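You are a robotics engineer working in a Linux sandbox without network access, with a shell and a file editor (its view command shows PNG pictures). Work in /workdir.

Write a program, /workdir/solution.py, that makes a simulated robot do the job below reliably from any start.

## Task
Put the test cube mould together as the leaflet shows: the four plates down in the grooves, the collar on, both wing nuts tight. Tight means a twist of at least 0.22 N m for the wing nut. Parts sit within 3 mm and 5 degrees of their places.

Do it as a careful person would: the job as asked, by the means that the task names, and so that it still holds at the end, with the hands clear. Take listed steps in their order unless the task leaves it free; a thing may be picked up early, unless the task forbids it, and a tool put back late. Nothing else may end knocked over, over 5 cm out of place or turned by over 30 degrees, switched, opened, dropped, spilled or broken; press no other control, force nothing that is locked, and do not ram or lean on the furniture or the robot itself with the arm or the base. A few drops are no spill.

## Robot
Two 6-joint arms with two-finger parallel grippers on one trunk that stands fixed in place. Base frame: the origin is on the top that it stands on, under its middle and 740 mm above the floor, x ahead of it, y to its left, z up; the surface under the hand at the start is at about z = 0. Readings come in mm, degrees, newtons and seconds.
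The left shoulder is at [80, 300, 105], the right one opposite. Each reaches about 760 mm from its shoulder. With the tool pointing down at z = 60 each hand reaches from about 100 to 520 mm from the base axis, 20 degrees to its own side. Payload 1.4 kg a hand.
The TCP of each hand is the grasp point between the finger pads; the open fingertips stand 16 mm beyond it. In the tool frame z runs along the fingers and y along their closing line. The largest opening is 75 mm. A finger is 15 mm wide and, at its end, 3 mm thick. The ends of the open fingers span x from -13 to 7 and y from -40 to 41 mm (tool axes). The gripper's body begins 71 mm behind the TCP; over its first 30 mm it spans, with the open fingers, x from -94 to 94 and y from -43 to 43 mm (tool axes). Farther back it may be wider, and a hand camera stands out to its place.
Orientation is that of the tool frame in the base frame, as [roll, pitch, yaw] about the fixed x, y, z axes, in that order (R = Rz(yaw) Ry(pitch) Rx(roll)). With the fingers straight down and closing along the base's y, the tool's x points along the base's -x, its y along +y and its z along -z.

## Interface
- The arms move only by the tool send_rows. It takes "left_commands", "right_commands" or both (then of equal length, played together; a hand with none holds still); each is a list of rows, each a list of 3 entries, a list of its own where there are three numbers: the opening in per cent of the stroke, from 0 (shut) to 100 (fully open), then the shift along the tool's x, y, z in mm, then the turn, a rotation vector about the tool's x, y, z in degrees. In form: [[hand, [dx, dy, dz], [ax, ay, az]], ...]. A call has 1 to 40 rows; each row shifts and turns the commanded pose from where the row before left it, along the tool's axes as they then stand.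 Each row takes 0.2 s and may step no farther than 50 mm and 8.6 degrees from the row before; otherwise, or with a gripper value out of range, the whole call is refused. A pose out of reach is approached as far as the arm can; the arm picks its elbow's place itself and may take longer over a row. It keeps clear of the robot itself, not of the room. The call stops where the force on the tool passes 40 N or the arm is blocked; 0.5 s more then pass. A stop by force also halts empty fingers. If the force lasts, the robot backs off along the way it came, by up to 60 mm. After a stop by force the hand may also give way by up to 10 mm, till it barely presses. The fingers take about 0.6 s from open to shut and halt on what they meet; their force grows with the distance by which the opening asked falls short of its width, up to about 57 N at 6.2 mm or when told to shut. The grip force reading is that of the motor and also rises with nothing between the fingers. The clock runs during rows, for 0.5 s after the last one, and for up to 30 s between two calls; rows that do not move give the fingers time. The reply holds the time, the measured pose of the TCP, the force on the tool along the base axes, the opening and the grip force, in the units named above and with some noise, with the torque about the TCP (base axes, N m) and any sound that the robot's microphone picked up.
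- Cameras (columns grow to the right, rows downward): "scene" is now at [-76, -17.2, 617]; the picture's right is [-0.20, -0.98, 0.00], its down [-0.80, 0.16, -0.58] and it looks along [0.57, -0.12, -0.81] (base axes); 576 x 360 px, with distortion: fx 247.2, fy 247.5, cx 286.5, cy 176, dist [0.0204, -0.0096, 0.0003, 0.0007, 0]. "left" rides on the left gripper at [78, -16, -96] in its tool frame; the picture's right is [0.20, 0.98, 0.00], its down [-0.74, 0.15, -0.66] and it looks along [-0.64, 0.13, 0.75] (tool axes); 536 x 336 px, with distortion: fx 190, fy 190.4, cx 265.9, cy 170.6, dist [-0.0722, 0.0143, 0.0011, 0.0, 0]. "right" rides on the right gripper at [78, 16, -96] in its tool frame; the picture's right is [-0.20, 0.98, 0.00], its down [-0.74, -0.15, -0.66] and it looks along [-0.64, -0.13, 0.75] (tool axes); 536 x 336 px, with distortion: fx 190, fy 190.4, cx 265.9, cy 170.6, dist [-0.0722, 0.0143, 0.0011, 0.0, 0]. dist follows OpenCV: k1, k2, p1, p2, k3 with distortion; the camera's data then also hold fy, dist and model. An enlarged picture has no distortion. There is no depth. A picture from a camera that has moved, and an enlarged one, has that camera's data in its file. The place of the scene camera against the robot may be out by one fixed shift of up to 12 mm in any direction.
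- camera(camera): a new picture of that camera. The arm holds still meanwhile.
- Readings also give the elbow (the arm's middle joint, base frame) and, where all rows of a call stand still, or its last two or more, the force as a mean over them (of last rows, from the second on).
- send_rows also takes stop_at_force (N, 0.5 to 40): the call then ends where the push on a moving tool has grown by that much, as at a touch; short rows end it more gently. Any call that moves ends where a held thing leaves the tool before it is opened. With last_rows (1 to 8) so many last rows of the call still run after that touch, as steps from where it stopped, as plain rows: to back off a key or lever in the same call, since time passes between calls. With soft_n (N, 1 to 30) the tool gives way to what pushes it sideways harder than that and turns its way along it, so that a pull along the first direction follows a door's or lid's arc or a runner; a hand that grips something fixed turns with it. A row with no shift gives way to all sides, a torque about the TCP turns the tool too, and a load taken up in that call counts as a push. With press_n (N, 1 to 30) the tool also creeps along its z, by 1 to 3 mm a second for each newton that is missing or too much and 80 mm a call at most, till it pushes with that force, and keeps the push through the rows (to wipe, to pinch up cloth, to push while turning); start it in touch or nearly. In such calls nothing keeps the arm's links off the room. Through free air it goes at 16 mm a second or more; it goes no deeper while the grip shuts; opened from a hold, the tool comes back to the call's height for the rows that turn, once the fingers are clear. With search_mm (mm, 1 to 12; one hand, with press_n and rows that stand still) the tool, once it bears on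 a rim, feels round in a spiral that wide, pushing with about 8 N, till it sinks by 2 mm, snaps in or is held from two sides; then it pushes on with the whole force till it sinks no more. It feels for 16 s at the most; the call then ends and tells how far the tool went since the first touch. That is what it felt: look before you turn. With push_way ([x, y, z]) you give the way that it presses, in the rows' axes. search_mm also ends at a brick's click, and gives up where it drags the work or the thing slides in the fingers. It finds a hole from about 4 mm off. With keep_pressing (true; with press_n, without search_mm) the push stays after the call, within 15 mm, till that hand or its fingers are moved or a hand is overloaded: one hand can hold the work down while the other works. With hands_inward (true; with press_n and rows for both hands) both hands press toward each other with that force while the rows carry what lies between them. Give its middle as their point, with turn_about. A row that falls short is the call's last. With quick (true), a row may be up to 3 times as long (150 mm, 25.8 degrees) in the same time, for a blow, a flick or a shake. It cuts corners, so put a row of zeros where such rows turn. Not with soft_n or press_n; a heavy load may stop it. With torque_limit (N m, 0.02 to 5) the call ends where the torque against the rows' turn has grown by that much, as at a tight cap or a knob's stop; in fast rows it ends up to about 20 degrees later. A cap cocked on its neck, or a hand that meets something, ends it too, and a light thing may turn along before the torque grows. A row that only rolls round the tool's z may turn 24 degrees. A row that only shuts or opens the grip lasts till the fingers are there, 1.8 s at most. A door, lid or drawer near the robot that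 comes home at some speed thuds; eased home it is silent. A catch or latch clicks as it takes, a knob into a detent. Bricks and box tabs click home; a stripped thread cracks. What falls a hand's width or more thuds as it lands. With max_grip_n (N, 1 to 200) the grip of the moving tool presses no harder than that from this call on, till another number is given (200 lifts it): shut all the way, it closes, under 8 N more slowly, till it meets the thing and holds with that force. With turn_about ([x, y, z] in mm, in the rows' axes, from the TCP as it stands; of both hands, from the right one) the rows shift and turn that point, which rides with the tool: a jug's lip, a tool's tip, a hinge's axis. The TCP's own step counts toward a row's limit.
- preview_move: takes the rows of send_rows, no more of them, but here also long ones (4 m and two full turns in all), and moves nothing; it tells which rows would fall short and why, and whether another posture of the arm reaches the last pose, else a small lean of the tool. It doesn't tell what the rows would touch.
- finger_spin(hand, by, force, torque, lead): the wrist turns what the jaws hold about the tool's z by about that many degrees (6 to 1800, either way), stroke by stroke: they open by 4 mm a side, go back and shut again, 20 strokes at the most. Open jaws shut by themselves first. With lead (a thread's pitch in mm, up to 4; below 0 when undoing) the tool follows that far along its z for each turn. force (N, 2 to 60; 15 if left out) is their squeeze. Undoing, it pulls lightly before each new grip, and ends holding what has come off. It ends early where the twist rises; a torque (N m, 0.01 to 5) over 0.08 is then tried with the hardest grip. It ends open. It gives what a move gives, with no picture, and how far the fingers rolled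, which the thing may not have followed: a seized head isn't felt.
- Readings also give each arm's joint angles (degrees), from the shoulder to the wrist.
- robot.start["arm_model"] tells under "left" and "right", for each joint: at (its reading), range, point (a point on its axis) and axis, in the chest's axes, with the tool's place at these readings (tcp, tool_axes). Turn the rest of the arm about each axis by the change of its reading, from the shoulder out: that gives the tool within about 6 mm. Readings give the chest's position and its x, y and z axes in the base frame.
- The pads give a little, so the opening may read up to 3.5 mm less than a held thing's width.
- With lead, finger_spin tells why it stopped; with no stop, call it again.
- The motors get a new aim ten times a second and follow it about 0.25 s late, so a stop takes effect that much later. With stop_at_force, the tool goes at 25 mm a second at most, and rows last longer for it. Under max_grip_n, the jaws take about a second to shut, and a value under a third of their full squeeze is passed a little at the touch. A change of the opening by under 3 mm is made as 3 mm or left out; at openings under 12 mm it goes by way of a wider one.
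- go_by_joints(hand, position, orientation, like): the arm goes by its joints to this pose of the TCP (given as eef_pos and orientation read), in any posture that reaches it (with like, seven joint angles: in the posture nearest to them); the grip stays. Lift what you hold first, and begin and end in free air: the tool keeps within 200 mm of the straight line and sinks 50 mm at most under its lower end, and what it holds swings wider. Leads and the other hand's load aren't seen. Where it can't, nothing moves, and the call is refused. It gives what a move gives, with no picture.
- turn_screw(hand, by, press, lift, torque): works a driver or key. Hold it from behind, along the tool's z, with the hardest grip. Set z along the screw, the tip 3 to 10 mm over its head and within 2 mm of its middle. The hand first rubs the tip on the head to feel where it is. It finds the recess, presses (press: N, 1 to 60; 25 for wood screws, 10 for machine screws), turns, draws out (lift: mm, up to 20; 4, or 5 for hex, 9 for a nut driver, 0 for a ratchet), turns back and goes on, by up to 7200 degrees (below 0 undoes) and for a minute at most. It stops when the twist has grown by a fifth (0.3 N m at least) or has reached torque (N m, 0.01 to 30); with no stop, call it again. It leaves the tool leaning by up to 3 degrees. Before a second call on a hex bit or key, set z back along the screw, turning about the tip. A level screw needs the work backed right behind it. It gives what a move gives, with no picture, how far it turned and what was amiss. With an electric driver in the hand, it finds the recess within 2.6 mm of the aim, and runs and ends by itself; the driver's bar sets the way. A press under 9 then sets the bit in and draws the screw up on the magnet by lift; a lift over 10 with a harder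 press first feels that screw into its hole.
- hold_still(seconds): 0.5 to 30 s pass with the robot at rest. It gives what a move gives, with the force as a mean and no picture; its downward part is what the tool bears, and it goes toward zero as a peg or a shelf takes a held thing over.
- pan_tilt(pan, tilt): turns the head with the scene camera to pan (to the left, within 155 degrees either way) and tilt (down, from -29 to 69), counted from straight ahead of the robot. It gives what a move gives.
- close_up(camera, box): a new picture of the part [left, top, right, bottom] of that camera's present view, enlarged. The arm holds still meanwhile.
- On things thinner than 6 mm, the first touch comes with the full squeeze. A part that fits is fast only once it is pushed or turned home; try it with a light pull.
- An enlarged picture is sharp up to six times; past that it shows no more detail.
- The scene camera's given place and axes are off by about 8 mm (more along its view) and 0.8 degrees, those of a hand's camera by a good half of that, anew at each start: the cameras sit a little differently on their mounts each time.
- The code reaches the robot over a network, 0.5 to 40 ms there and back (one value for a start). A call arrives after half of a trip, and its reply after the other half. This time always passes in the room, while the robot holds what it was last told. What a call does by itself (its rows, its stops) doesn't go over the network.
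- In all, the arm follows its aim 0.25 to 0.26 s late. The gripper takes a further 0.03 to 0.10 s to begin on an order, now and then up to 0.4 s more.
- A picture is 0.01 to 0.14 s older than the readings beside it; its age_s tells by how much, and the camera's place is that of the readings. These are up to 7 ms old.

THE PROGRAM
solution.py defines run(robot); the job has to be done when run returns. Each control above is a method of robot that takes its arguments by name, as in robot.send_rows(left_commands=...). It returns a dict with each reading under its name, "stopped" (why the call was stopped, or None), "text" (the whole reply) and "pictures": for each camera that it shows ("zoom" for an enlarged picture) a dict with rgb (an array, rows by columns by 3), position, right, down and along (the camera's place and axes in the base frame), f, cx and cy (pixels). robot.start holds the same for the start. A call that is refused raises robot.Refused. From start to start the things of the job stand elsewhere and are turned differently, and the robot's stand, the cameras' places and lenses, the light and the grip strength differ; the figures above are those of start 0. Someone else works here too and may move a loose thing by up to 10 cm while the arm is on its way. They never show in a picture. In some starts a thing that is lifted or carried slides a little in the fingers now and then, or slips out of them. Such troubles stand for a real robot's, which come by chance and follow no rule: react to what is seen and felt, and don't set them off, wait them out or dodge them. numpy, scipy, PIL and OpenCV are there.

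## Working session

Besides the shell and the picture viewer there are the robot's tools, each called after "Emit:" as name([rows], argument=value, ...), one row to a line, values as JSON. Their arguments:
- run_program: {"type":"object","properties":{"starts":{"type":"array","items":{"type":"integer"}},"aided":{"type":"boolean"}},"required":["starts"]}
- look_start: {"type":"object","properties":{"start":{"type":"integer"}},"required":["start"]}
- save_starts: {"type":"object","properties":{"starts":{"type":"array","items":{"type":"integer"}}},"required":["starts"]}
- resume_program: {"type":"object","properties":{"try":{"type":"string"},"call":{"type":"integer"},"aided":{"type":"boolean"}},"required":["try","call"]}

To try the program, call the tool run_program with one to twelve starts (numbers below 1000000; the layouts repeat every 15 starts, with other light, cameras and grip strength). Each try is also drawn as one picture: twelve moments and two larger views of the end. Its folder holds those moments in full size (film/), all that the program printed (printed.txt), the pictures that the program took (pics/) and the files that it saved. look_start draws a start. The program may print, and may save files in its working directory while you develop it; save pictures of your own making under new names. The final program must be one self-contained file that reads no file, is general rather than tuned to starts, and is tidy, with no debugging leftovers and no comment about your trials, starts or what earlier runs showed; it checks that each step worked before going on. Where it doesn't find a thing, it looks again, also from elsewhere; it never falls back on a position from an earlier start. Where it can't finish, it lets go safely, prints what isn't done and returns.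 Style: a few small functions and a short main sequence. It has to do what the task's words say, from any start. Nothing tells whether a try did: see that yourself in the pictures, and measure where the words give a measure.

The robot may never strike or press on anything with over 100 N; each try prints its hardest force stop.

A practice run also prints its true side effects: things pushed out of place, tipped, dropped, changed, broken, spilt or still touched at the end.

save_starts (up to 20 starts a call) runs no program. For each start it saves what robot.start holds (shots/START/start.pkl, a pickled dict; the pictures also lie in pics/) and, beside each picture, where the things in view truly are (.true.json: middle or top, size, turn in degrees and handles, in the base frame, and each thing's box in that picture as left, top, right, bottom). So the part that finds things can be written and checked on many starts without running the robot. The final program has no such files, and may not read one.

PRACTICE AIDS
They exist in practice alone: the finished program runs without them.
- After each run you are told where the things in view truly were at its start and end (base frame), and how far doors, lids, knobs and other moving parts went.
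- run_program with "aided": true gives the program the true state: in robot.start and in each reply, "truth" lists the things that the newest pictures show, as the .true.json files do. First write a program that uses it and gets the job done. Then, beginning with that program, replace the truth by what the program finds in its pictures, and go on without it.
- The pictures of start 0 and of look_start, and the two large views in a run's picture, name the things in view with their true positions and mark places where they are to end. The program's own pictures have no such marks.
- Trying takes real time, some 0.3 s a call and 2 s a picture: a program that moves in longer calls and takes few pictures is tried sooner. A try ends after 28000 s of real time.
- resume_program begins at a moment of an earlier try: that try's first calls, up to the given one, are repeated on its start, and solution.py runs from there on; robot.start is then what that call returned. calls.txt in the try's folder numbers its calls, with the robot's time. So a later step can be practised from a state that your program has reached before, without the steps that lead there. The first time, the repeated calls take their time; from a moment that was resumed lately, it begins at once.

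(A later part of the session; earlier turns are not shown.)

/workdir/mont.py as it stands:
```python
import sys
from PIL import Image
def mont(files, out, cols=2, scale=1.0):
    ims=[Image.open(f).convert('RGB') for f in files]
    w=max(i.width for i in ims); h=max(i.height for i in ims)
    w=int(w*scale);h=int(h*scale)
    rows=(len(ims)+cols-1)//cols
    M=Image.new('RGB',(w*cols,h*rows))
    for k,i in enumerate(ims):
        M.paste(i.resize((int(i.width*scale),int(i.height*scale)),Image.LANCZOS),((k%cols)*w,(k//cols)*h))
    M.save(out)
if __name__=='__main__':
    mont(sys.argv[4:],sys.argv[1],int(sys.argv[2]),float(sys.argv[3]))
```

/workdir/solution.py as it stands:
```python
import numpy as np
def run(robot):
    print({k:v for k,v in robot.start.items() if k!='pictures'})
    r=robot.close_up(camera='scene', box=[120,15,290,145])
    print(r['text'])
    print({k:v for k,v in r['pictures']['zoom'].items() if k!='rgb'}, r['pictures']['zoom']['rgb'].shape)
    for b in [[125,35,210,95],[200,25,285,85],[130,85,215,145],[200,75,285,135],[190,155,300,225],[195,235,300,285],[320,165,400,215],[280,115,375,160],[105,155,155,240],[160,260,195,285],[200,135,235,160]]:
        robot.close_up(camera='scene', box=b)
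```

```bash
cd /workdir; mkdir -p src exp; cat > src/kin0.py <<'E'
import numpy as np, cv2, pickle, time
from scipy.spatial.transform import Rotation
np.set_printoptions(precision=2, suppress=True, linewidth=200)
SIDE = {'left': 1.0, 'right': -1.0}
LOW = np.array([-148., -88, 2, -88, 2, -118]); HIGH = np.array([173., 118, 175, 88, 178, 118])
def rot(v):
    return cv2.Rodrigues(np.radians(np.asarray(v, float)))[0]
def rotvec(R):
    return np.degrees(Rotation.from_matrix(R).as_rotvec())
def pose(p=(0,0,0), R=np.eye(3)):
    T = np.eye(4); T[:3,:3] = R; T[:3,3] = p
    return T
def inv(T):
    return pose(-T[:3,:3].T @ T[:3,3], T[:3,:3].T)
def frames(hand, q):
    s = SIDE[hand]
    T = pose((60, 300*s, 105), rot((0,0,-s*q[0]))); out=[T]
    for p, v in (((20,0,0),(0,q[1],0)), ((0,0,264),(0,q[2]-90,0)), ((245,0,60),(0,q[3]-90,0)), ((0,0,-73.9),(s*(q[4]-90),0,0)), ((0,0,0),(0,0,s*q[5]))):
        T = T @ pose(p, rot(v)); out.append(T)
    out.append(T @ pose((-44,0,-166.35), np.diag([-1.,1,-1])))
    return out
def fk(hand, q): return frames(hand,q)[-1]
def ik(hand, T):
    s = SIDE[hand]
    W = T[:3,:3] @ (-44,0,-166.35) + T[:3,3] - (60, 300*s, 105)
    az = np.arctan2(W[1], W[0])
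    M = rot((0,0,-np.degrees(az))) @ T[:3,:3] @ np.diag([-1.,1,-1])
    pitch = np.arctan2(M[0,2], M[2,2]); roll = -np.arcsin(np.clip(M[1,2],-1,1)); spin = np.arctan2(M[1,0], M[1,1])
    r = np.hypot(W[0], W[1]) - 20 + 73.9*np.sin(pitch); z = W[2] + 73.9*np.cos(pitch)
    a, b = 264., np.hypot(245,60); d = np.hypot(r,z)
    c = (d*d - a*a - b*b)/(2*a*b)
    if abs(c) > 1: return None
    bend = np.arccos(c)
    q2 = np.degrees(np.arctan2(r,z) - np.arctan2(b*np.sin(bend), a + b*np.cos(bend)))
    q3 = np.degrees(bend + np.arctan2(60,245))
    return np.array([-s*np.degrees(az), q2, q3, np.degrees(pitch) + 180 - q2 - q3, 90 + s*np.degrees(roll), s*np.degrees(spin)])
def read_pose(r, hand):
    return pose(r[hand+'_eef_pos'], Rotation.from_euler('xyz', r[hand+'_orientation'], degrees=True).as_matrix())
def read_q(r, hand):
    return np.delete(np.array(r[hand+'_joint angles'], float), 2)
def rows_between(A, B, grip, mm=30, deg=7):
    D = inv(A) @ B; v = rotvec(D[:3,:3])
    n = max(1, int(np.ceil(max(np.linalg.norm(D[:3,3])/mm, np.linalg.norm(v)/deg))))
    return [[grip, (rot(v*k/n).T @ D[:3,3]/n).tolist(), (v/n).tolist()] for k in range(n)]
def down(x,y,z,yaw=0): return pose((x,y,z), rot((0,0,yaw)) @ np.diag([-1.,1,-1]))
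E
python3 - <<'E'
exec(open('/workdir/src/kin0.py').read())
for i in [0,8,12]:
  s=pickle.load(open(f'/workdir/shots/{i}/start.pkl','rb'))
  for h in SIDE:
    q=np.delete(np.array(s['arm_model'][h]['at']),2)
    T=fk(h,q); D=inv(T)@read_pose(s,h); print(D[:3,3],rotvec(D[:3,:3]), ik(h,T)-q)
E
cat > exp/e1.py <<'E'
def run(robot):
    h='left'
    r=robot.start
    def show(tag,r):
        print(tag, r['time'], np.array(r[h+'_eef_pos']), np.array(r[h+'_orientation']), read_q(r,h), np.array(r[h+'_ft_force']), r[h+'_grip_width'], r['stopped'], list(r.get('pictures',{})))
    show('start',r)
    Z=[100,[0,0,0],[0,0,0]]
    for k in range(2):
        r=robot.send_rows(left_commands=[Z]); show('zero',r)
    print(r['text']); print(r.keys())
    for ax,sg in ((2,-1),(2,1),(1,-1),(1,1),(0,1),(0,-1)):
        for k in range(8):
            d=[0,0,0]; d[ax]=sg*1.5
            r=robot.send_rows(left_commands=[[100,d,[0,0,0]]]); show(f'ax{ax} {sg}',r)
    for sg in (1,-1):
        r=robot.send_rows(left_commands=[[100,[0,0,-25*sg],[0,0,0]]]); show(f'big {sg}',r)
        r=robot.hold_still(seconds=1); show('hold',r)
    r=robot.preview_move(left_commands=[[100,[0,0,-100],[0,0,0]]]); print(r)
    r=robot.send_rows(left_commands=[[100,[0,30,0],[0,0,0]]]*1); show('y',r)
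    r=robot.close_up(camera='scene', box=[60,70,190,170]); print(r['text']); print(r.keys())
    r=robot.close_up(camera='scene', box=[300,30,430,130])
    for box in ([0,0,536,336],[150,100,350,225],[180,110,270,166],[0,0,90,56],[200,100,290,190],[200,100,230,190]):
        r=robot.close_up(camera='left', box=box); print(r['text'],{k:v for k,v in r['pictures']['zoom'].items() if k!='rgb'}, r['pictures']['zoom']['rgb'].shape)
    r=robot.camera(camera='left'); print(r['text'],r.keys())
    for k in range(2):
        r=robot.send_rows(right_commands=[[100,[0,0,0],[0,0,-8]]]*6)
        r=robot.close_up(camera='scene', box=[290,10,450,140])
E
cat src/kin0.py exp/e1.py > solution.py
```

```text
[ 0.06 -0.05  0.05] [ 0.04  0.04 -0.02] [-0.  0. -0. -0.  0. -0.]
[ 0.03 -0.03 -0.04] [ 0.   -0.03 -0.04] [-0. -0.  0.  0.  0. -0.]
[-0.04 -0.06  0.1 ] [-0.02 -0.    0.04] [-0. -0.  0.  0.  0. -0.]
[ 0.   -0.03 -0.01] [ 0.04 -0.05 -0.01] [-0. -0.  0.  0.  0. -0.]
[-0.02 -0.08 -0.04] [ 0.05 -0.03  0.02] [-0.  0. -0.  0.  0. -0.]
[-0.06  0.02  0.24] [-0.04 -0.02 -0.03] [ 0. -0.  0. -0.  0.  0.]
```

Emit:
run_program(starts=[0])

```text
start 0: the program ran to its end; ended at 47 s after 69 calls; force stops 0; side effects: none; picture: runs/005_start0/film.png
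truly, at the start (base frame, mm): mould base middle [312.0, 25.0, 44.0], turned 99.0 degrees; grooved side middle [115.0, 43.0, 25.0], turned -85.0 degrees; grooved side middle [363.0, 349.0, 25.0], turned 5.0 degrees; cross plate middle [235.0, -224.0, 29.0], turned -90.0 degrees; cross plate middle [235.0, -268.0, 29.0], turned -90.0 degrees; cross plate middle [235.0, -312.0, 29.0], turned -90.0 degrees; cross plate middle [235.0, -356.0, 29.0], turned -90.0 degrees; filling collar middle [456.0, -260.0, 10.0], turned 87.0 degrees; wing nut middle [122.0, 212.0, 8.0], turned -79.0 degrees; wing nut middle [501.0, 101.0, 8.0], turned -107.0 degrees; leaflet middle [673.0, 77.0, 133.0], turned -87.0 degrees
truly, at the end (base frame, mm): mould base middle [312.0, 25.0, 44.0], turned 99.0 degrees; grooved side middle [115.0, 43.0, 25.0], turned -85.0 degrees; grooved side middle [363.0, 349.0, 25.0], turned 5.0 degrees; cross plate middle [235.0, -224.0, 29.0], turned -90.0 degrees; cross plate middle [235.0, -268.0, 29.0], turned -90.0 degrees; cross plate middle [235.0, -312.0, 29.0], turned -90.0 degrees; cross plate middle [235.0, -356.0, 29.0], turned -90.0 degrees; filling collar middle [456.0, -260.0, 10.0], turned 87.0 degrees; wing nut middle [122.0, 212.0, 8.0], turned -79.0 degrees; wing nut middle [501.0, 101.0, 8.0], turned -107.0 degrees; leaflet middle [673.0, 77.0, 133.0], turned -87.0 degrees
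 -1.   0.4] 75.0 None []
{'stopped': None, 'text': 'left hand would fall short: row 1 (row 1: joint 4 at its end (1 is at the shoulder); short by 62.0 mm and 0.0 degrees; no clear posture reaches the last pose from here; it does with the tool turned by [0.0, -15.0, 0.0] degrees about the base axes)', 'left hand would fall short': 'row 1 (row 1: joint 4 at its end (1 is at the shoulder); short by 62.0 mm and 0.0 degrees; no clear posture reaches the last pose from here; it does with the tool turned by [0.0, -15.0, 0.0] degrees about the base axes)', 'pictures': {}}
y 43.1 [398.2 324.6 118. ] [-179.5    0.1 -178.3] [-4.1 24.9 75.7 79.3 89.5 -2.5] [-3.1  0.8 -1.6] 75.0 None []
3.61 times; it has an f, cx and cy of its own
dict_keys(['stopped', 'text', '3.61 times; it has an f, cx and cy of its own', 'pictures'])
0.91 times; it has an f, cx and cy of its own {'position': array([320.4, 307.8, 214.2]), 'right': array([-0.23,  0.97, -0.01]), 'down': array([0.73, 0.18, 0.66]), 'along': array([ 0.64,  0.14, -0.76]), 'f': 172.4, 'cx': 265.7, 'cy': 169.2, 'age_s': 0.023} (332, 536, 3)
2.57 times; it has an f, cx and cy of its own {'position': array([320.4, 308. , 214.2]), 'right': array([-0.23,  0.97, -0.01]), 'down': array([0.73, 0.18, 0.66]), 'along': array([ 0.64,  0.14, -0.76]), 'f': 488.5, 'cx': 311.7, 'cy': 188.0, 'age_s': 0.03} (332, 536, 3)
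5.79 times; it has an f, cx and cy of its own {'position': array([320.4, 308.1, 214.2]), 'right': array([-0.23,  0.97, -0.01]), 'down': array([0.73, 0.17, 0.66]), 'along': array([ 0.64,  0.14, -0.76]), 'f': 1101.0, 'cx': 510.7, 'cy': 358.6, 'age_s': 0.037} (332, 536, 3)
5.16 times; it has an f, cx and cy of its own {'position': array([320.4, 308.1, 214.2]), 'right': array([-0.22,  0.97, -0.01]), 'down': array([0.73, 0.17, 0.66]), 'along': array([ 0.64,  0.14, -0.76]), 'f': 979.7, 'cx': 1512.7, 'cy': 970.9, 'age_s': 0.044} (332, 536, 3)
3.63 times; it has an f, cx and cy of its own {'position': array([320.3, 308.2, 214. ]), 'right': array([-0.22,  0.97, -0.01]), 'down': array([0.73, 0.17, 0.66]), 'along': array([ 0.64,  0.14, -0.75]), 'f': 689.5, 'cx': 345.6, 'cy': 260.8, 'age_s': 0.027} (332, 536, 3)
3.63 times; it has an f, cx and cy of its own {'position': array([320.3, 308.2, 214. ]), 'right': array([-0.22,  0.97, -0.01]), 'down': array([0.73, 0.17, 0.66]), 'along': array([ 0.64,  0.14, -0.75]), 'f': 689.5, 'cx': 455.1, 'cy': 260.8, 'age_s': 0.034} (332, 536, 3)
taken dict_keys(['stopped', 'text', 'taken', 'pictures'])
```

```bash
cd /workdir; cut -c1-110 runs/005_start0/printed.txt | head -75; P=runs/005_start0/pics; ls $P | grep png; python3 mont.py tmp/a.png 3 1.1 $P/00[1-2]_zoom.png $P/01[01]_zoom.png $P/00[3-5]_zoom.png $P/009*.png
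```

```text
start 0.0 [399.7 296.1 118.9] [-179.4    0.4 -179.4] [ 0.3 24.6 75.8 79.1 89.5  0.8] [-2.6 -0.3 -0.8] 75.0 Non
zero 1.3 [399.7 295.9 118.9] [-179.4    0.5 -179.4] [ 0.3 24.6 75.8 79.1 89.4  0.9] [-0.2  0.1 -0.3] 75.0 None
zero 2.0 [399.7 296.  118.9] [-179.4    0.5 -179.4] [ 0.3 24.6 75.8 79.1 89.4  0.9] [-0.5 -1.   0.5] 75.0 None
time: 2.0
left_eef_pos: [399.7, 296.0, 118.9]
left_orientation: [-179.4, 0.5, -179.4]
left_ft_force: [-0.5, -1.0, 0.5]
left_mean force: [-0.56, -0.22, -0.96]
left_ft_torque: [0.0, -0.02, -0.02]
left_grip_width: 75.0
left_gripper_force: 0.0
left_joint angles: [0.3, 24.6, 0.0, 75.8, 79.1, 89.4, 0.9]
left_elbow: [190.0, 299.0, 345.0]
right_eef_pos: [397.9, -296.6, 131.8]
right_orientation: [179.5, 0.1, 179.5]
right_ft_force: [-0.4, -1.0, -0.5]
right_mean force: [0.24, 0.3, 0.12]
right_ft_torque: [0.02, 0.0, 0.04]
right_grip_width: 75.0
right_gripper_force: 0.1
right_joint angles: [0.2, 24.8, 0.0, 72.7, 82.4, 89.5, 0.8]
right_elbow: [191.0, -298.9, 345.1]
left joints allow a turn about the tool's z of: [120.0, -120.0]
chest position: [0.0, 0.1, 105.1]
chest axes: [[1.0, 0.0, 0.0], [0.0, 1.0, 0.0], [0.0, 0.0, 1.0]]
head pan, tilt: [-11.5, 54.5]
dict_keys(['stopped', 'text', 'time', 'left_eef_pos', 'left_orientation', 'left_ft_force', 'left_mean force', 
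ax2 -1 2.8 [400.  295.8 119.4] [-179.4    0.5 -179.5] [ 0.3 24.6 75.7 79.1 89.4  0.9] [-2.5  0.  -2.4] 75.0 No
ax2 -1 3.5 [401.  295.7 121.2] [-179.4    0.7 -179.5] [ 0.3 24.7 75.2 79.3 89.4  0.9] [-4.8  0.  -2.4] 75.0 No
ax2 -1 4.2 [400.9 295.9 122.7] [-179.4    0.8 -179.5] [ 0.3 24.7 74.9 79.7 89.4  0.9] [-3.7 -0.5 -1.8] 75.0 No
ax2 -1 5.0 [400.9 295.9 124.6] [-179.4    0.7 -179.5] [ 0.3 24.7 74.5 80.1 89.4  0.9] [-4.  -0.3 -2.6] 75.0 No
ax2 -1 5.7 [400.2 295.9 125.2] [-179.4    0.7 -179.4] [ 0.3 24.6 74.3 80.3 89.4  0.8] [-4.  -0.6 -2.2] 75.0 No
ax2 -1 6.5 [400.  295.9 126.9] [-179.4    0.7 -179.4] [ 0.3 24.6 73.9 80.7 89.4  0.8] [-2.6  0.  -2.1] 75.0 No
ax2 -1 7.2 [400.2 296.  129.2] [-179.4    0.7 -179.4] [ 0.3 24.6 73.5 81.1 89.4  0.8] [-4.5  0.  -2.1] 75.0 No
ax2 -1 7.9 [400.2 296.2 129.7] [-179.4    0.7 -179.4] [ 0.3 24.6 73.3 81.3 89.4  0.8] [-3.8 -0.5 -2.5] 75.0 No
ax2 1 8.7 [400.1 296.2 129.9] [-179.4    0.7 -179.4] [ 0.3 24.6 73.3 81.4 89.4  0.8] [ 0.1 -0.7  0.5] 75.0 Non
ax2 1 9.4 [399.  296.1 128.2] [-179.4    0.4 -179.4] [ 0.3 24.6 73.7 81.3 89.4  0.8] [2.1 0.4 2. ] 75.0 None [
ax2 1 10.2 [398.9 295.7 127.5] [-179.4    0.4 -179.5] [ 0.3 24.7 73.8 81.2 89.4  0.9] [ 0.3 -0.1  1.8] 75.0 No
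ax2 1 10.9 [398.1 295.9 125.9] [-179.4    0.1 -179.5] [ 0.3 24.6 74.3 80.9 89.4  0.9] [2.6 0.6 1.2] 75.0 None 
ax2 1 11.6 [397.9 295.9 124. ] [-179.4    0.1 -179.4] [ 0.3 24.6 74.7 80.5 89.4  0.9] [ 3.1 -0.5  1.5] 75.0 No
ax2 1 12.4 [398.  296.3 122.4] [-179.4    0.1 -179.4] [ 0.2 24.6 75.1 80.2 89.4  0.8] [ 2.8 -0.2  1.6] 75.0 No
ax2 1 13.1 [398.  295.6 120.5] [-179.4    0.  -179.5] [ 0.3 24.6 75.6 79.8 89.4  0.9] [4.2 0.3 2.4] 75.0 None 
ax2 1 13.9 [398.7 296.2 119.8] [-179.4    0.2 -179.4] [ 0.3 24.6 75.7 79.5 89.4  0.9] [1.7 0.  2.6] 75.0 None 
ax1 -1 14.6 [398.7 295.2 119.1] [-179.4    0.2 -179.6] [ 0.4 24.6 75.9 79.3 89.4  0.9] [2.5 0.5 1.4] 75.0 None
ax1 -1 15.4 [398.7 294.4 119.1] [-179.4    0.2 -179.7] [ 0.6 24.6 75.8 79.3 89.4  0.9] [ 1.3 -0.2  0.6] 75.0 N
ax1 -1 16.1 [398.9 292.2 118.9] [-179.4    0.2 -179.9] [ 0.9 24.7 75.8 79.3 89.4  1. ] [-3.6  0.3 -2.1] 75.0 N
ax1 -1 16.8 [399.1 290.7 119.3] [-179.4    0.3  180. ] [ 1.1 24.7 75.7 79.3 89.4  1.2] [-3.6  1.  -2.2] 75.0 N
ax1 -1 17.6 [399.1 289.1 119.4] [-179.4    0.3  180. ] [ 1.4 24.7 75.7 79.3 89.4  1.4] [ 0.   0.2 -0.1] 75.0 N
ax1 -1 18.3 [398.9 288.1 119.1] [-179.4    0.3  180. ] [ 1.5 24.7 75.8 79.3 89.4  1.6] [2.1 0.8 1.8] 75.0 None
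ax1 -1 19.2 [399.3 286.2 119.2] [-179.4    0.3  180. ] [ 1.8 24.7 75.7 79.3 89.4  1.8] [-4.5  1.  -2.1] 75.0 N
ax1 -1 19.9 [399.2 285.4 119.4] [-179.4    0.4 -180. ] [ 1.9 24.7 75.7 79.3 89.4  2. ] [1.8 0.9 0.6] 75.0 None
ax1 1 20.6 [399.2 285.7 119.3] [-179.4    0.3 -179.9] [ 1.9 24.7 75.7 79.3 89.4  2. ] [ 0.  -1.3  0.5] 75.0 No
ax1 1 21.4 [399.2 287.4 119.3] [-179.4    0.3 -179.7] [ 1.6 24.7 75.7 79.3 89.4  1.9] [ 0.7 -0.7  1.1] 75.0 No
ax1 1 22.1 [398.7 288.  118.8] [-179.4    0.2 -179.6] [ 1.5 24.6 75.9 79.3 89.4  1.9] [ 0.8 -1.5  0.2] 75.0 No
ax1 1 22.9 [398.7 289.3 118.7] [-179.4    0.2 -179.3] [ 1.2 24.7 75.8 79.3 89.4  1.9] [-2.9 -0.6 -1.5] 75.0 No
ax1 1 23.6 [399.  290.5 118.7] [-179.4    0.2 -179.2] [ 1.1 24.7 75.8 79.3 89.4  1.9] [-3.4 -0.9 -1.8] 75.0 No
ax1 1 24.4 [399.  292.  118.8] [-179.4    0.2 -179. ] [ 0.8 24.7 75.8 79.3 89.4  1.8] [-2.2 -1.1 -1.3] 75.0 No
ax1 1 25.1 [399.2 294.2 118.9] [-179.4    0.2 -178.9] [ 0.5 24.7 75.8 79.3 89.4  1.6] [-4.3 -0.3 -1.6] 75.0 No
ax1 1 25.8 [399.2 295.  119.1] [-179.4    0.3 -178.9] [ 0.4 24.7 75.8 79.3 89.4  1.4] [ 1.8 -0.7  1. ] 75.0 No
ax0 1 26.6 [397.6 295.3 118.2] [-179.4    0.  -178.9] [ 0.3 24.6 76.1 79.3 89.4  1.4] [ 5.6 -0.2  1.7] 75.0 No
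ax0 1 27.3 [395.8 295.6 118.1] [-179.4   -0.1 -178.9] [ 0.3 24.2 76.7 79.2 89.4  1.4] [ 4.5 -1.9  1.7] 75.0 No
ax0 1 28.1 [394.  295.7 118.3] [-179.4   -0.1 -178.9] [ 0.3 23.8 77.3 79.  89.4  1.4] [ 5.5 -0.5  1.2] 75.0 No
ax0 1 28.8 [393.3 295.7 118.4] [-179.4   -0.1 -178.9] [ 0.3 23.6 77.6 78.9 89.4  1.4] [ 5.2 -0.6  1.2] 75.0 No
ax0 1 29.6 [390.9 295.3 117.3] [-179.4   -0.2 -179. ] [ 0.3 23.1 78.4 78.6 89.4  1.4] [ 5.3 -0.2  1.7] 75.0 No
ax0 1 30.3 [390.2 295.5 117.6] [-179.4   -0.1 -178.9] [ 0.3 22.9 78.8 78.5 89.4  1.4] [ 5.6 -0.7  1.7] 75.0 No
ax0 1 31.0 [387.9 295.3 117.8] [-179.4   -0.1 -179. ] [ 0.3 22.3 79.5 78.3 89.4  1.4] [5.9 0.  1.8] 75.0 None 
ax0 1 31.8 [387.3 295.8 117.7] [-179.4   -0.1 -178.9] [ 0.3 22.1 79.7 78.2 89.4  1.4] [ 5.8 -1.3  1.1] 75.0 No
ax0 -1 32.5 [388.1 295.6 118. ] [-179.4    0.1 -178.9] [ 0.3 22.2 79.5 78.2 89.4  1.4] [-2.2 -0.9 -1.9] 75.0 N
ax0 -1 33.4 [390.5 295.5 119.6] [-179.4    0.5 -179. ] [ 0.3 22.3 78.9 78.2 89.4  1.4] [-5.  -0.5 -1.9] 75.0 N
ax0 -1 34.1 [391.4 295.8 119.2] [-179.4    0.5 -178.9] [ 0.3 22.5 78.8 78.2 89.4  1.3] [-5.2 -0.7 -2.1] 75.0 N
ax0 -1 34.9 [393.6 295.7 119.4] [-179.4    0.7 -178.9] [ 0.3 22.9 78.2 78.2 89.4  1.3] [-5.8 -0.6 -2.3] 75.0 N
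ax0 -1 35.6 [396.5 295.4 119.5] [-179.4    0.9 -179. ] [ 0.3 23.4 77.4 78.3 89.4  1.4] [-5.2  0.1 -2.2] 75.0 N
ax0 -1 36.3 [397.6 295.6 119.8] [-179.4    0.8 -178.9] [ 0.3 23.7 77.  78.5 89.4  1.3] [-5.2 -0.1 -1.1] 75.0 N
ax0 -1 37.1 [399.1 295.5 118.8] [-179.4    0.8 -179. ] [ 0.3 24.1 76.5 78.6 89.4  1.4] [-5.3 -0.6 -2.3] 75.0 N
ax0 -1 37.8 [399.9 295.2 119.3] [-179.4    0.8 -179. ] [ 0.4 24.3 76.1 78.7 89.4  1.4] [-5.1 -0.4 -1.4] 75.0 N
000_left.png
000_right.png
000_scene.png
065_zoom.png
066_zoom.png
067_zoom.png
068_zoom.png
069_zoom.png
070_zoom.png
071_zoom.png
072_zoom.png
073_left.png
075_zoom.png
077_zoom.pngTraceback (most recent call last):
  File "/workdir/mont.py", line 13, in <module>
    mont(sys.argv[4:],sys.argv[1],int(sys.argv[2]),float(sys.argv[3]))
    ~~~~^^^^^^^^^^^^^^^^^^^^^^^^^^^^^^^^^^^^^^^^^^^^^^^^^^^^^^^^^^^^^^
  File "/workdir/mont.py", line 4, in mont
    ims=[Image.open(f).convert('RGB') for f in files]
         ~~~~~~~~~~^^^
    fp = builtins.open(filename, "rb")
FileNotFoundError: [Errno 2] No such file or directory: 'runs/005_start0/pics/00[1-2]_zoom.png'
```

View /workdir/tmp/a.png

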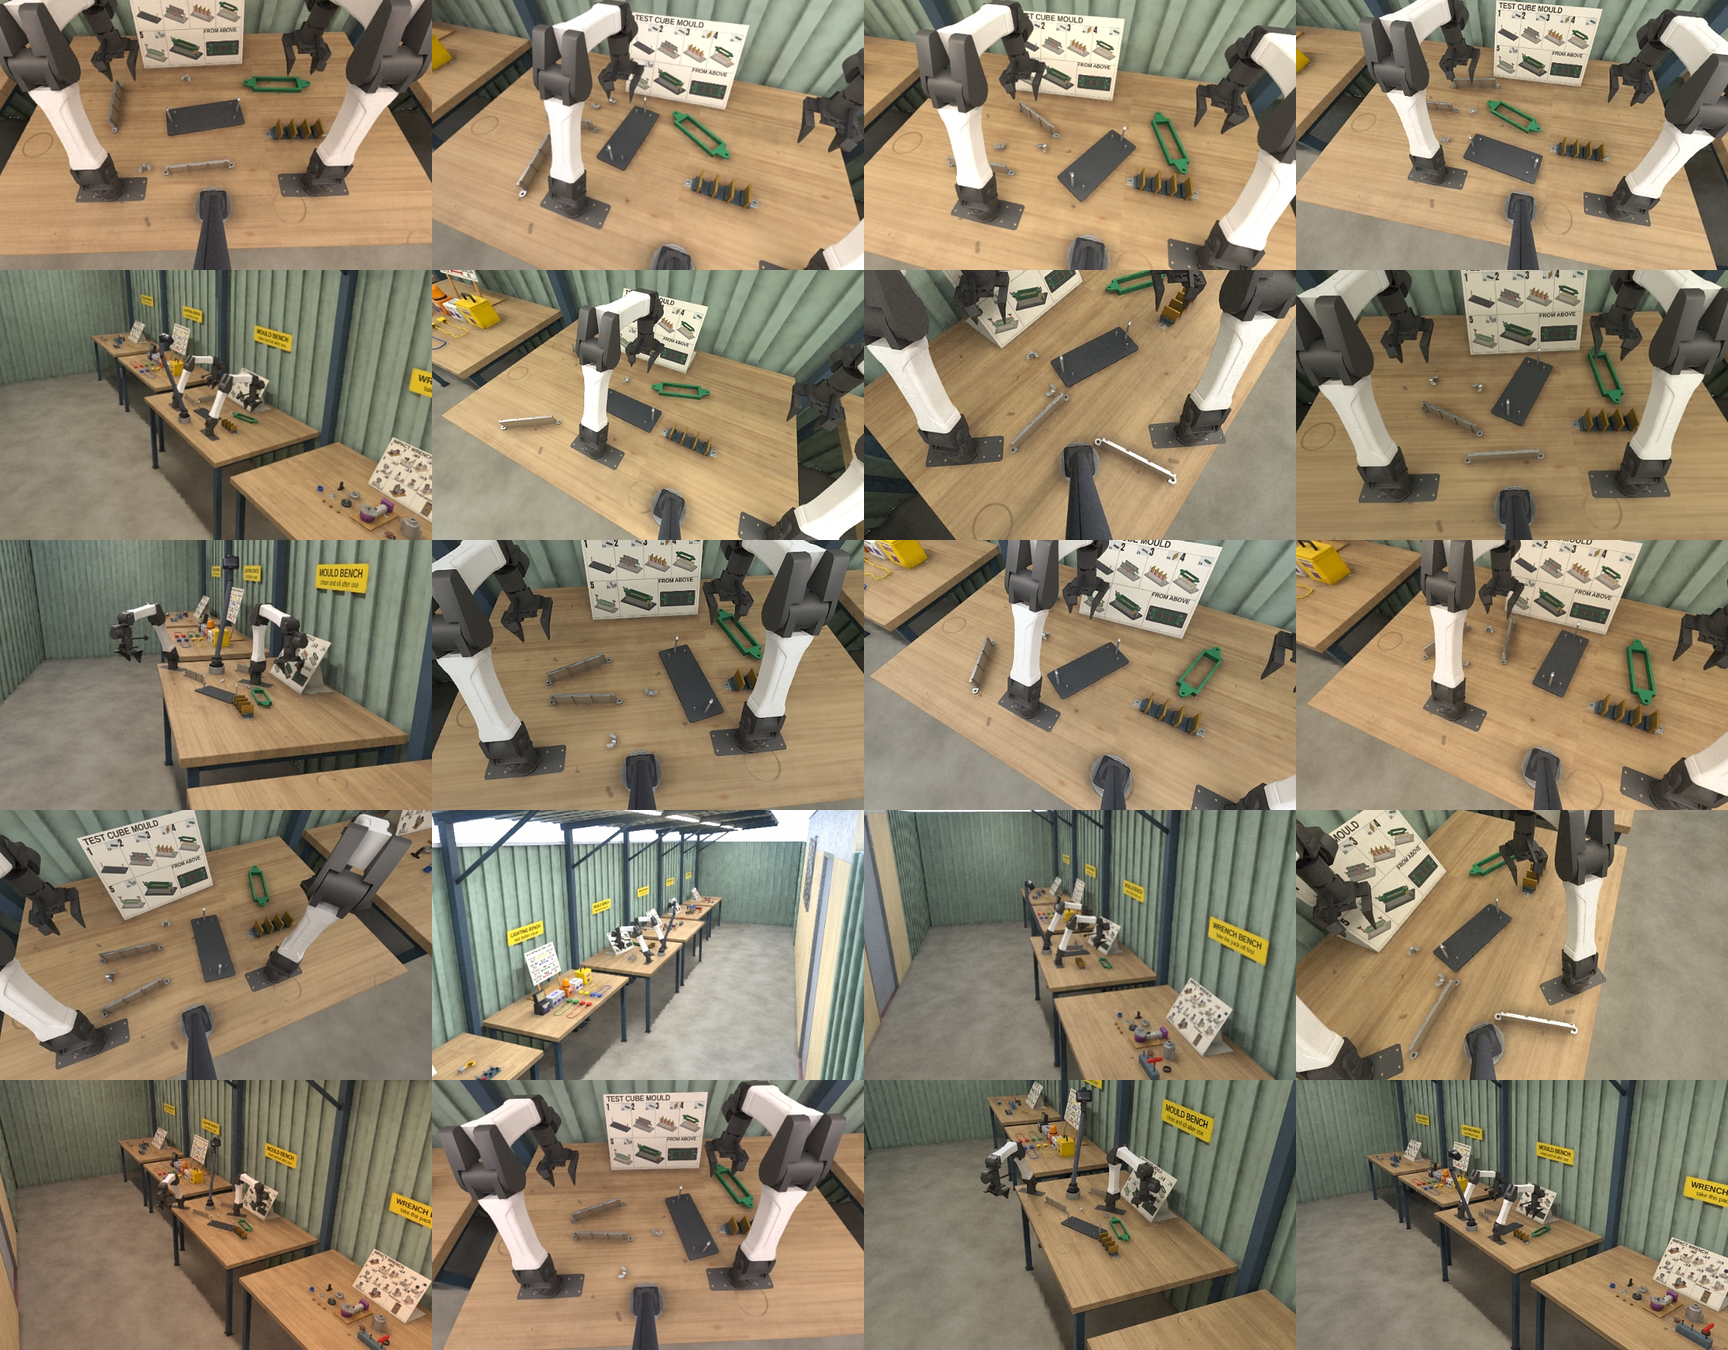

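```bash
cd /workdir; P=runs/005_start0/pics; python3 mont.py tmp/a.png 3 1.0 $P/06[56]_zoom.png $P/07[57]_zoom.png $P/06[789]_zoom.png $P/073*.png
```

```text
(no output)
```

View /workdir/tmp/a.png

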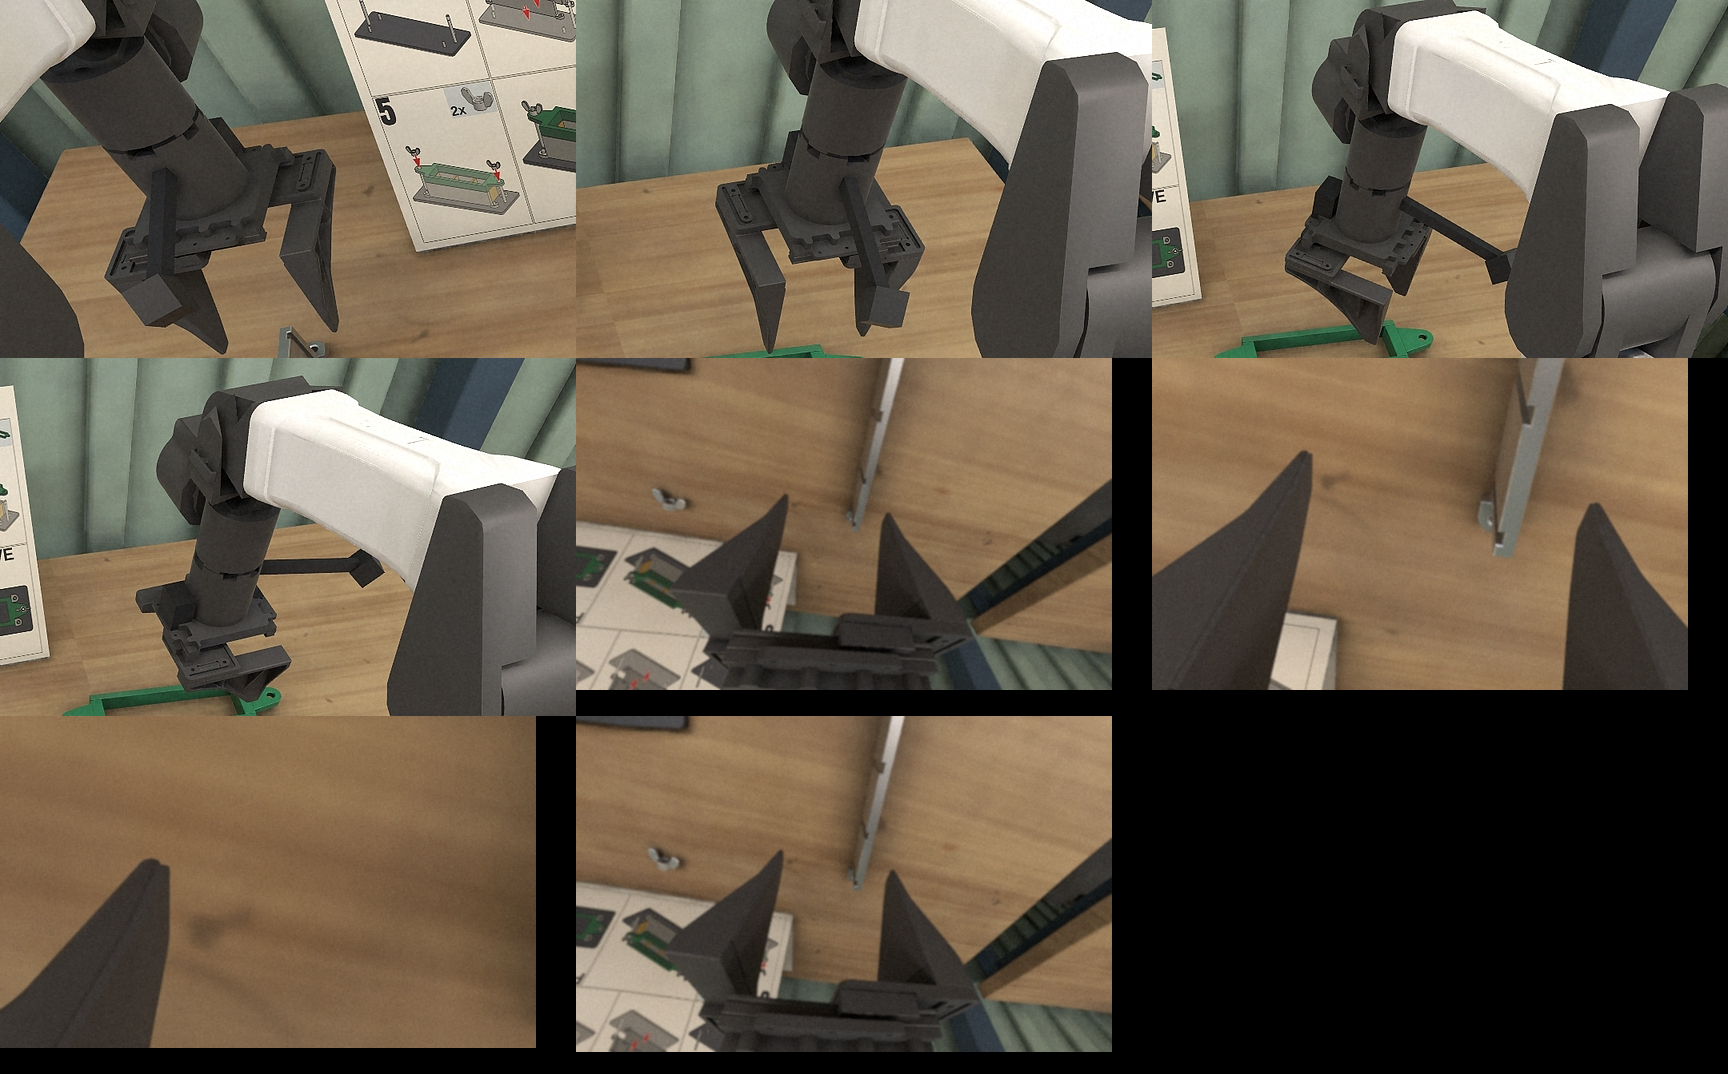

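```bash
cd /workdir
python3 - <<'E'
exec(open('/workdir/src/kin0.py').read())
def ok(q): return q is not None and (q>LOW+1).all() and (q<HIGH-1).all()
for yaw in (0,90):
  print('yaw',yaw,'r: zmax for tool down, q at z=60')
  for r in range(100,540,40):
    zs=[z for z in range(0,400,5) if ok(ik('left',down(60+r,300,z,yaw)))]
    print(r,(min(zs),max(zs)) if zs else None, ik('left',down(60+r,300,60,yaw)))
import pickle
s=pickle.load(open('/workdir/shots/0/start.pkl','rb'))
for h in SIDE:
    p=s['pictures'][h]; C=inv(read_pose(s,h))@pose(p['position'],np.c_[p['right'],p['down'],p['along']]); print(C.round(4).tolist())
E
```

```text
yaw 0 r: zmax for tool down, q at z=60
100 (0, 145) [ -0.   -28.39 140.58  67.8   90.     0.  ]
140 (0, 160) [ -0.   -18.1  134.61  63.48  90.     0.  ]
180 (0, 170) [ -0.    -8.61 127.48  61.12  90.     0.  ]
220 (0, 175) [ -0.     0.28 119.29  60.42  90.     0.  ]
260 (0, 170) [ -0.     8.81 110.03  61.16  90.     0.  ]
300 (0, 160) [-0.   17.24 99.55 63.21 90.    0.  ]
340 (0, 145) [-0.  25.9 87.5 66.6 90.   0. ]
380 (0, 120) [-0.   35.3  73.05 71.65 90.    0.  ]
420 (0, 85) [-0.   46.71 53.82 79.47 90.    0.  ]
460 (0, 25) None
500 None None
yaw 90 r: zmax for tool down, q at z=60
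100 (0, 120) [-23.75 -38.04 144.68  73.36  90.    66.25]
140 (0, 145) [-17.45 -27.65 140.21  67.44  90.    72.55]
180 (0, 160) [-13.74 -17.78 134.4   63.38  90.    76.26]
220 (0, 170) [-11.31  -8.53 127.42  61.11  90.    78.69]
260 (0, 175) [ -9.61   0.22 119.36  60.42  90.    80.39]
300 (0, 170) [ -8.34   8.65 110.22  61.13  90.    81.66]
340 (0, 160) [-7.37 17.   99.88 63.13 90.   82.63]
380 (0, 145) [-6.6  25.58 87.97 66.45 90.   83.4 ]
420 (0, 125) [-5.98 34.88 73.73 71.39 90.   84.02]
460 (0, 90) [-5.46 46.08 54.93 78.99 90.   84.54]
500 (0, 30) None
[[0.2024, -0.739, -0.6426, 78.0991], [0.9793, 0.1514, 0.1344, -16.682], [-0.0021, -0.6566, 0.7543, -95.9781], [0.0, 0.0, 0.0, 1.0]]
[[-0.2034, -0.7397, -0.6416, 77.4723], [0.9791, -0.1544, -0.1325, 16.771], [-0.0011, -0.6551, 0.7556, -97.0927], [0.0, 0.0, 0.0, 1.0]]
```

```bash
cd /workdir; python3 - <<'E'
exec(open('/workdir/src/kin0.py').read())
for h in SIDE:
  L=[]
  for i in range(30):
    s=pickle.load(open(f'/workdir/shots/{i}/start.pkl','rb'))
    p=s['pictures'][h]; C=inv(read_pose(s,h))@pose(p['position'],np.c_[p['right'],p['down'],p['along']]); L.append(C)
  L=np.array(L); print(L.mean(0).round(4).tolist(), L.std(0)[:3,3])
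E
cat > exp/util.py <<'E'
LOG=[]
class Hand:
    def __init__(s, robot, h):
        s.robot, s.h, s.r = robot, h, robot.start
        s.cmd = read_pose(s.r,h); s.grip=100
        p=robot.start['pictures'][h]; s.C=inv(s.cmd)@pose(p['position'],np.c_[p['right'],p['down'],p['along']])
    def send(s, rows, **kw):
        for k in range(0,len(rows),40):
            s.r = s.robot.send_rows(**{s.h+'_commands':rows[k:k+40]}, **kw)
            if s.r['stopped']: print('STOP', s.r['stopped'])
    def joints(s, q):
        q0=ik(s.h,s.cmd); n=int(np.abs(q-q0).max()/3.5)+1; rows=[]
        for k in range(1,n+1):
            T=fk(s.h,q0+(q-q0)*k/n); rows+=rows_between(s.cmd,T,s.grip,45,8); s.cmd=T
        s.send(rows+[[s.grip,[0,0,0],[0,0,0]]]*3)
    def go(s,T):
        q=ik(s.h,T)
        if q is None or (q<LOW).any() or (q>HIGH).any(): print('unreachable',T[:3,3],q); return False
        s.joints(q); return True
    def zoom(s, P, tag, margin=12, cam=None):
        if cam=='scene':
            p=s.robot.start['pictures']['scene']; K=pose(p['position'],np.c_[p['right'],p['down'],p['along']]); f,cx,cy,k1,W,H=p['f'],p['cx'],p['cy'],.02,576,360
        else: K=read_pose(s.r,s.h)@s.C; f,cx,cy,k1,W,H=190,265.9,170.6,-.06,536,336
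        X=(np.array(P,float)-K[:3,3])@K[:3,:3]; u=X[:,:2]/np.maximum(X[:,2:],1); r2=np.minimum((u**2).sum(1,keepdims=True),3); u=u*(1+k1*r2)*f+(cx,cy)
        box=np.clip(np.r_[u.min(0)-margin,u.max(0)+margin],0,[W,H,W,H])
        if box[2]-box[0]<10 or box[3]-box[1]<10: print('not in view',tag); return
        r=s.robot.close_up(camera=cam or s.h, box=[int(b) for b in box])
        LOG.append(dict(tag=tag,hand=s.h,cam=cam or s.h,r={k:v for k,v in s.r.items() if k not in('pictures','arm_model')},pic=r['pictures']['zoom'],cmd=s.cmd))
def corners(c,size,yaw):
    return [np.array(c)+rot((0,0,yaw))@(np.array(size)/2*(a,b,d)) for a in(-1,1) for b in(-1,1) for d in(-1,1)]
def save():
    pickle.dump(LOG,open('log.pkl','wb'))
E
cat > exp/e2.py <<'E'
def run(robot):
    L,R=Hand(robot,'left'),Hand(robot,'right')
    base=corners((312,25,44),(276,112,87),99)
    # part close-ups
    for T in (down(400,320,90), down(440,349,85,0), down(340,310,90,60), down(380,390,90,-90), down(340,300,90,100)):
        if L.go(T):
            L.zoom(corners((363,349,25),(225,19,50),5),'side')
            for e in (-1,1): L.zoom(corners((363+e*95,349+e*8,25),(40,19,50),5),'side_end',8)
    for T in (down(470,130,60,-40), down(480,100,50,-100), down(440,110,50,0)@pose(R=rot((0,-25,0))), down(480,80,60,40)):
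        L.go(pose((0,0,50))@T)
        if L.go(T): L.zoom(corners((501,101,8),(40,40,16),0),'nut',8)
        L.go(pose((0,0,50))@T)
    L.go(down(400,200,130))
    for T in (down(235,-250,100,90), down(250,-290,90,0), down(235,-330,100,-70),down(240,-260,90,45)):
        if R.go(T): R.zoom(corners((235,-290,29),(60,170,54),0),'plates')
    for T in (down(440,-260,100,0), down(456,-240,80,80), down(456,-290,80,-90),down(456,-160,60,90)):
        if R.go(T):
            R.zoom(corners((456,-260,10),(266,68,20),87),'collar')
            for e in (-1,1): R.zoom(corners((456+e*5,-260+e*105,10),(66,68,20),87),'collar_end',8)
    R.go(down(400,-300,130))
    rng=np.random.default_rng(0)
    for H in (L,R):
        k=0
        while k<22:
            yaw=rng.uniform(-170,170); d=rng.uniform(20,130)
            T=pose((312+rng.uniform(-40,40),25+rng.uniform(-40,40),rng.uniform(125,200)),rot((0,0,yaw)))@pose((-d,0,0),rot((rng.uniform(-15,15),rng.uniform(-10,25),0))@np.diag([-1.,1,-1]))
            q=ik(H.h,T)
            if q is None or (q<LOW+4).any() or (q>HIGH-4).any() or T[0,3]>400: continue
            H.go(T); H.zoom(base,'base',20); k+=1
        H.go(down(400,300*SIDE[H.h],130))
    R.go(down(300,-450,130))
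    # fingers from the scene camera
    cam=np.array(robot.start['pictures']['scene']['position'])
    for P,zdir,views in (((250,20,330),(0.3,-1,0.0),('y','x')),):
        z=np.array(zdir,float); v=np.array(P)-cam; v/=np.linalg.norm(v); z-=v*(z@v); z/=np.linalg.norm(z)
        for a in (0,90,180,270,45,135):
            T=pose(P,np.c_[v,np.cross(z,v),z]@rot((0,0,a)))
            for g in (100,0):
                L.grip=g
                if L.go(T): L.zoom([T[:3,:3]@p+T[:3,3] for p in corners((-30,0,-25),(100,100,90),0)],f'finger{a}',8,'scene')
    save()
E
cat src/kin0.py exp/util.py exp/e2.py > solution.py
```

```text
[[0.2029, -0.7385, -0.643, 78.2377], [0.9792, 0.1527, 0.1335, -16.28], [-0.0005, -0.6567, 0.7541, -95.9519], [0.0, 0.0, 0.0, 1.0]] [0.37 0.39 0.18]
[[-0.2032, -0.7385, -0.6429, 78.0776], [0.9791, -0.1534, -0.1332, 16.1857], [-0.0002, -0.6566, 0.7543, -97.1349], [0.0, 0.0, 0.0, 1.0]] [0.85 0.59 0.17]
```

Emit:
run_program(starts=[0])

```text
start 0: the program ran to its end; ended at 452 s after 169 calls; force stops 0; side effects: none; picture: runs/006_start0/film.png
truly, at the start (base frame, mm): mould base middle [312.0, 25.0, 44.0], turned 99.0 degrees; grooved side middle [115.0, 43.0, 25.0], turned -85.0 degrees; grooved side middle [363.0, 349.0, 25.0], turned 5.0 degrees; cross plate middle [235.0, -224.0, 29.0], turned -90.0 degrees; cross plate middle [235.0, -268.0, 29.0], turned -90.0 degrees; cross plate middle [235.0, -312.0, 29.0], turned -90.0 degrees; cross plate middle [235.0, -356.0, 29.0], turned -90.0 degrees; filling collar middle [456.0, -260.0, 10.0], turned 87.0 degrees; wing nut middle [122.0, 212.0, 8.0], turned -79.0 degrees; wing nut middle [501.0, 101.0, 8.0], turned -107.0 degrees; leaflet middle [673.0, 77.0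, 133.0], turned -87.0 degrees
truly, at the end (base frame, mm): mould base middle [312.0, 25.0, 44.0], turned 99.0 degrees; grooved side middle [115.0, 43.0, 25.0], turned -85.0 degrees; grooved side middle [363.0, 349.0, 25.0], turned 5.0 degrees; cross plate middle [235.0, -224.0, 29.0], turned -90.0 degrees; cross plate middle [235.0, -268.0, 29.0], turned -90.0 degrees; cross plate middle [235.0, -312.0, 29.0], turned -90.0 degrees; cross plate middle [235.0, -356.0, 29.0], turned -90.0 degrees; filling collar middle [373.0, -289.0, 10.0], turned 86.0 degrees; wing nut middle [122.0, 212.0, 8.0], turned -79.0 degrees; wing nut middle [501.0, 101.0, 8.0], turned -107.0 degrees
not in view side_end
not in view side_end
unreachable [470. 130. 110.] None
unreachable [470. 130. 110.] None
unreachable [480. 100. 100.] [ 30.54  60.06  19.48 100.46  90.   -69.46]
unreachable [480. 100. 100.] [ 30.54  60.06  19.48 100.46  90.   -69.46]
unreachable [480.  80. 110.] None
unreachable [480.  80.  60.] [22.91 59.8  29.63 90.57 90.   62.91]
unreachable [480.  80. 110.] None
not in view collar_end
not in view collar_end
unreachable [250.  20. 330.] [  43.94  -37.69  150.46  -28.96   55.06 -135.07]
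unreachable [250.  20. 330.] [  43.94  -37.69  150.46  -28.96   55.06 -135.07]
unreachable [250.  20. 330.] [ 30.69 -25.58 144.65 -36.68  41.9  137.05]
unreachable [250.  20. 330.] [ 30.69 -25.58 144.65 -36.68  41.9  137.05]
unreachable [250.  20. 330.] [  36.68  -30.46  150.29  -36.69   47.84 -179.02]
unreachable [250.  20. 330.] [  36.68  -30.46  150.29  -36.69   47.84 -179.02]
```

```bash
cd /workdir; ls runs/006_start0; cat > dev.py <<'E'
import numpy as np, cv2, pickle
def sheet(ims,out='/workdir/tmp/a.png',cols=3,scale=1.0,labels=None):
    ims=[cv2.resize(i,None,fx=scale,fy=scale,interpolation=cv2.INTER_AREA if scale<1 else cv2.INTER_CUBIC) for i in ims]
    h=max(i.shape[0] for i in ims); w=max(i.shape[1] for i in ims); rows=(len(ims)+cols-1)//cols
    M=np.zeros((h*rows,w*cols,3),np.uint8)
    for k,i in enumerate(ims):
        i=i.copy()
        if labels: cv2.putText(i,str(labels[k]),(4,14),0,0.5,(255,255,0),1)
        M[k//cols*h:k//cols*h+i.shape[0],k%cols*w:k%cols*w+i.shape[1]]=i
    cv2.imwrite(out,M[:,:,::-1])
E
python3 - <<'E'
from dev import *
L=pickle.load(open('runs/006_start0/log.pkl','rb'))
print([(i,l['tag']) for i,l in enumerate(L) if l['tag']!='base'])
I=[i for i,l in enumerate(L) if l['tag']!='base' and l['cam']!='scene']
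sheet([L[i]['pic']['rgb'] for i in I],cols=5,scale=0.7,labels=I)
I=[i for i,l in enumerate(L) if l['cam']=='scene']
sheet([L[i]['pic']['rgb'] for i in I],'tmp/b.png',cols=3,scale=1,labels=I)
E
```

```text
calls.txt
film
film.png
log.pkl
pics
printed.txt
solution.py
[(0, 'side'), (1, 'side_end'), (2, 'side'), (3, 'side_end'), (4, 'side'), (5, 'side_end'), (6, 'side_end'), (7, 'side'), (8, 'side_end'), (9, 'side_end'), (10, 'side'), (11, 'side_end'), (12, 'side_end'), (13, 'nut'), (14, 'nut'), (15, 'nut'), (16, 'plates'), (17, 'plates'), (18, 'plates'), (19, 'plates'), (20, 'collar'), (21, 'collar_end'), (22, 'collar_end'), (23, 'collar'), (24, 'collar_end'), (25, 'collar_end'), (26, 'collar'), (27, 'collar_end'), (28, 'collar'), (29, 'collar_end'), (74, 'finger0'), (75, 'finger0'), (76, 'finger270'), (77, 'finger270'), (78, 'finger45'), (79, 'finger45')]
```

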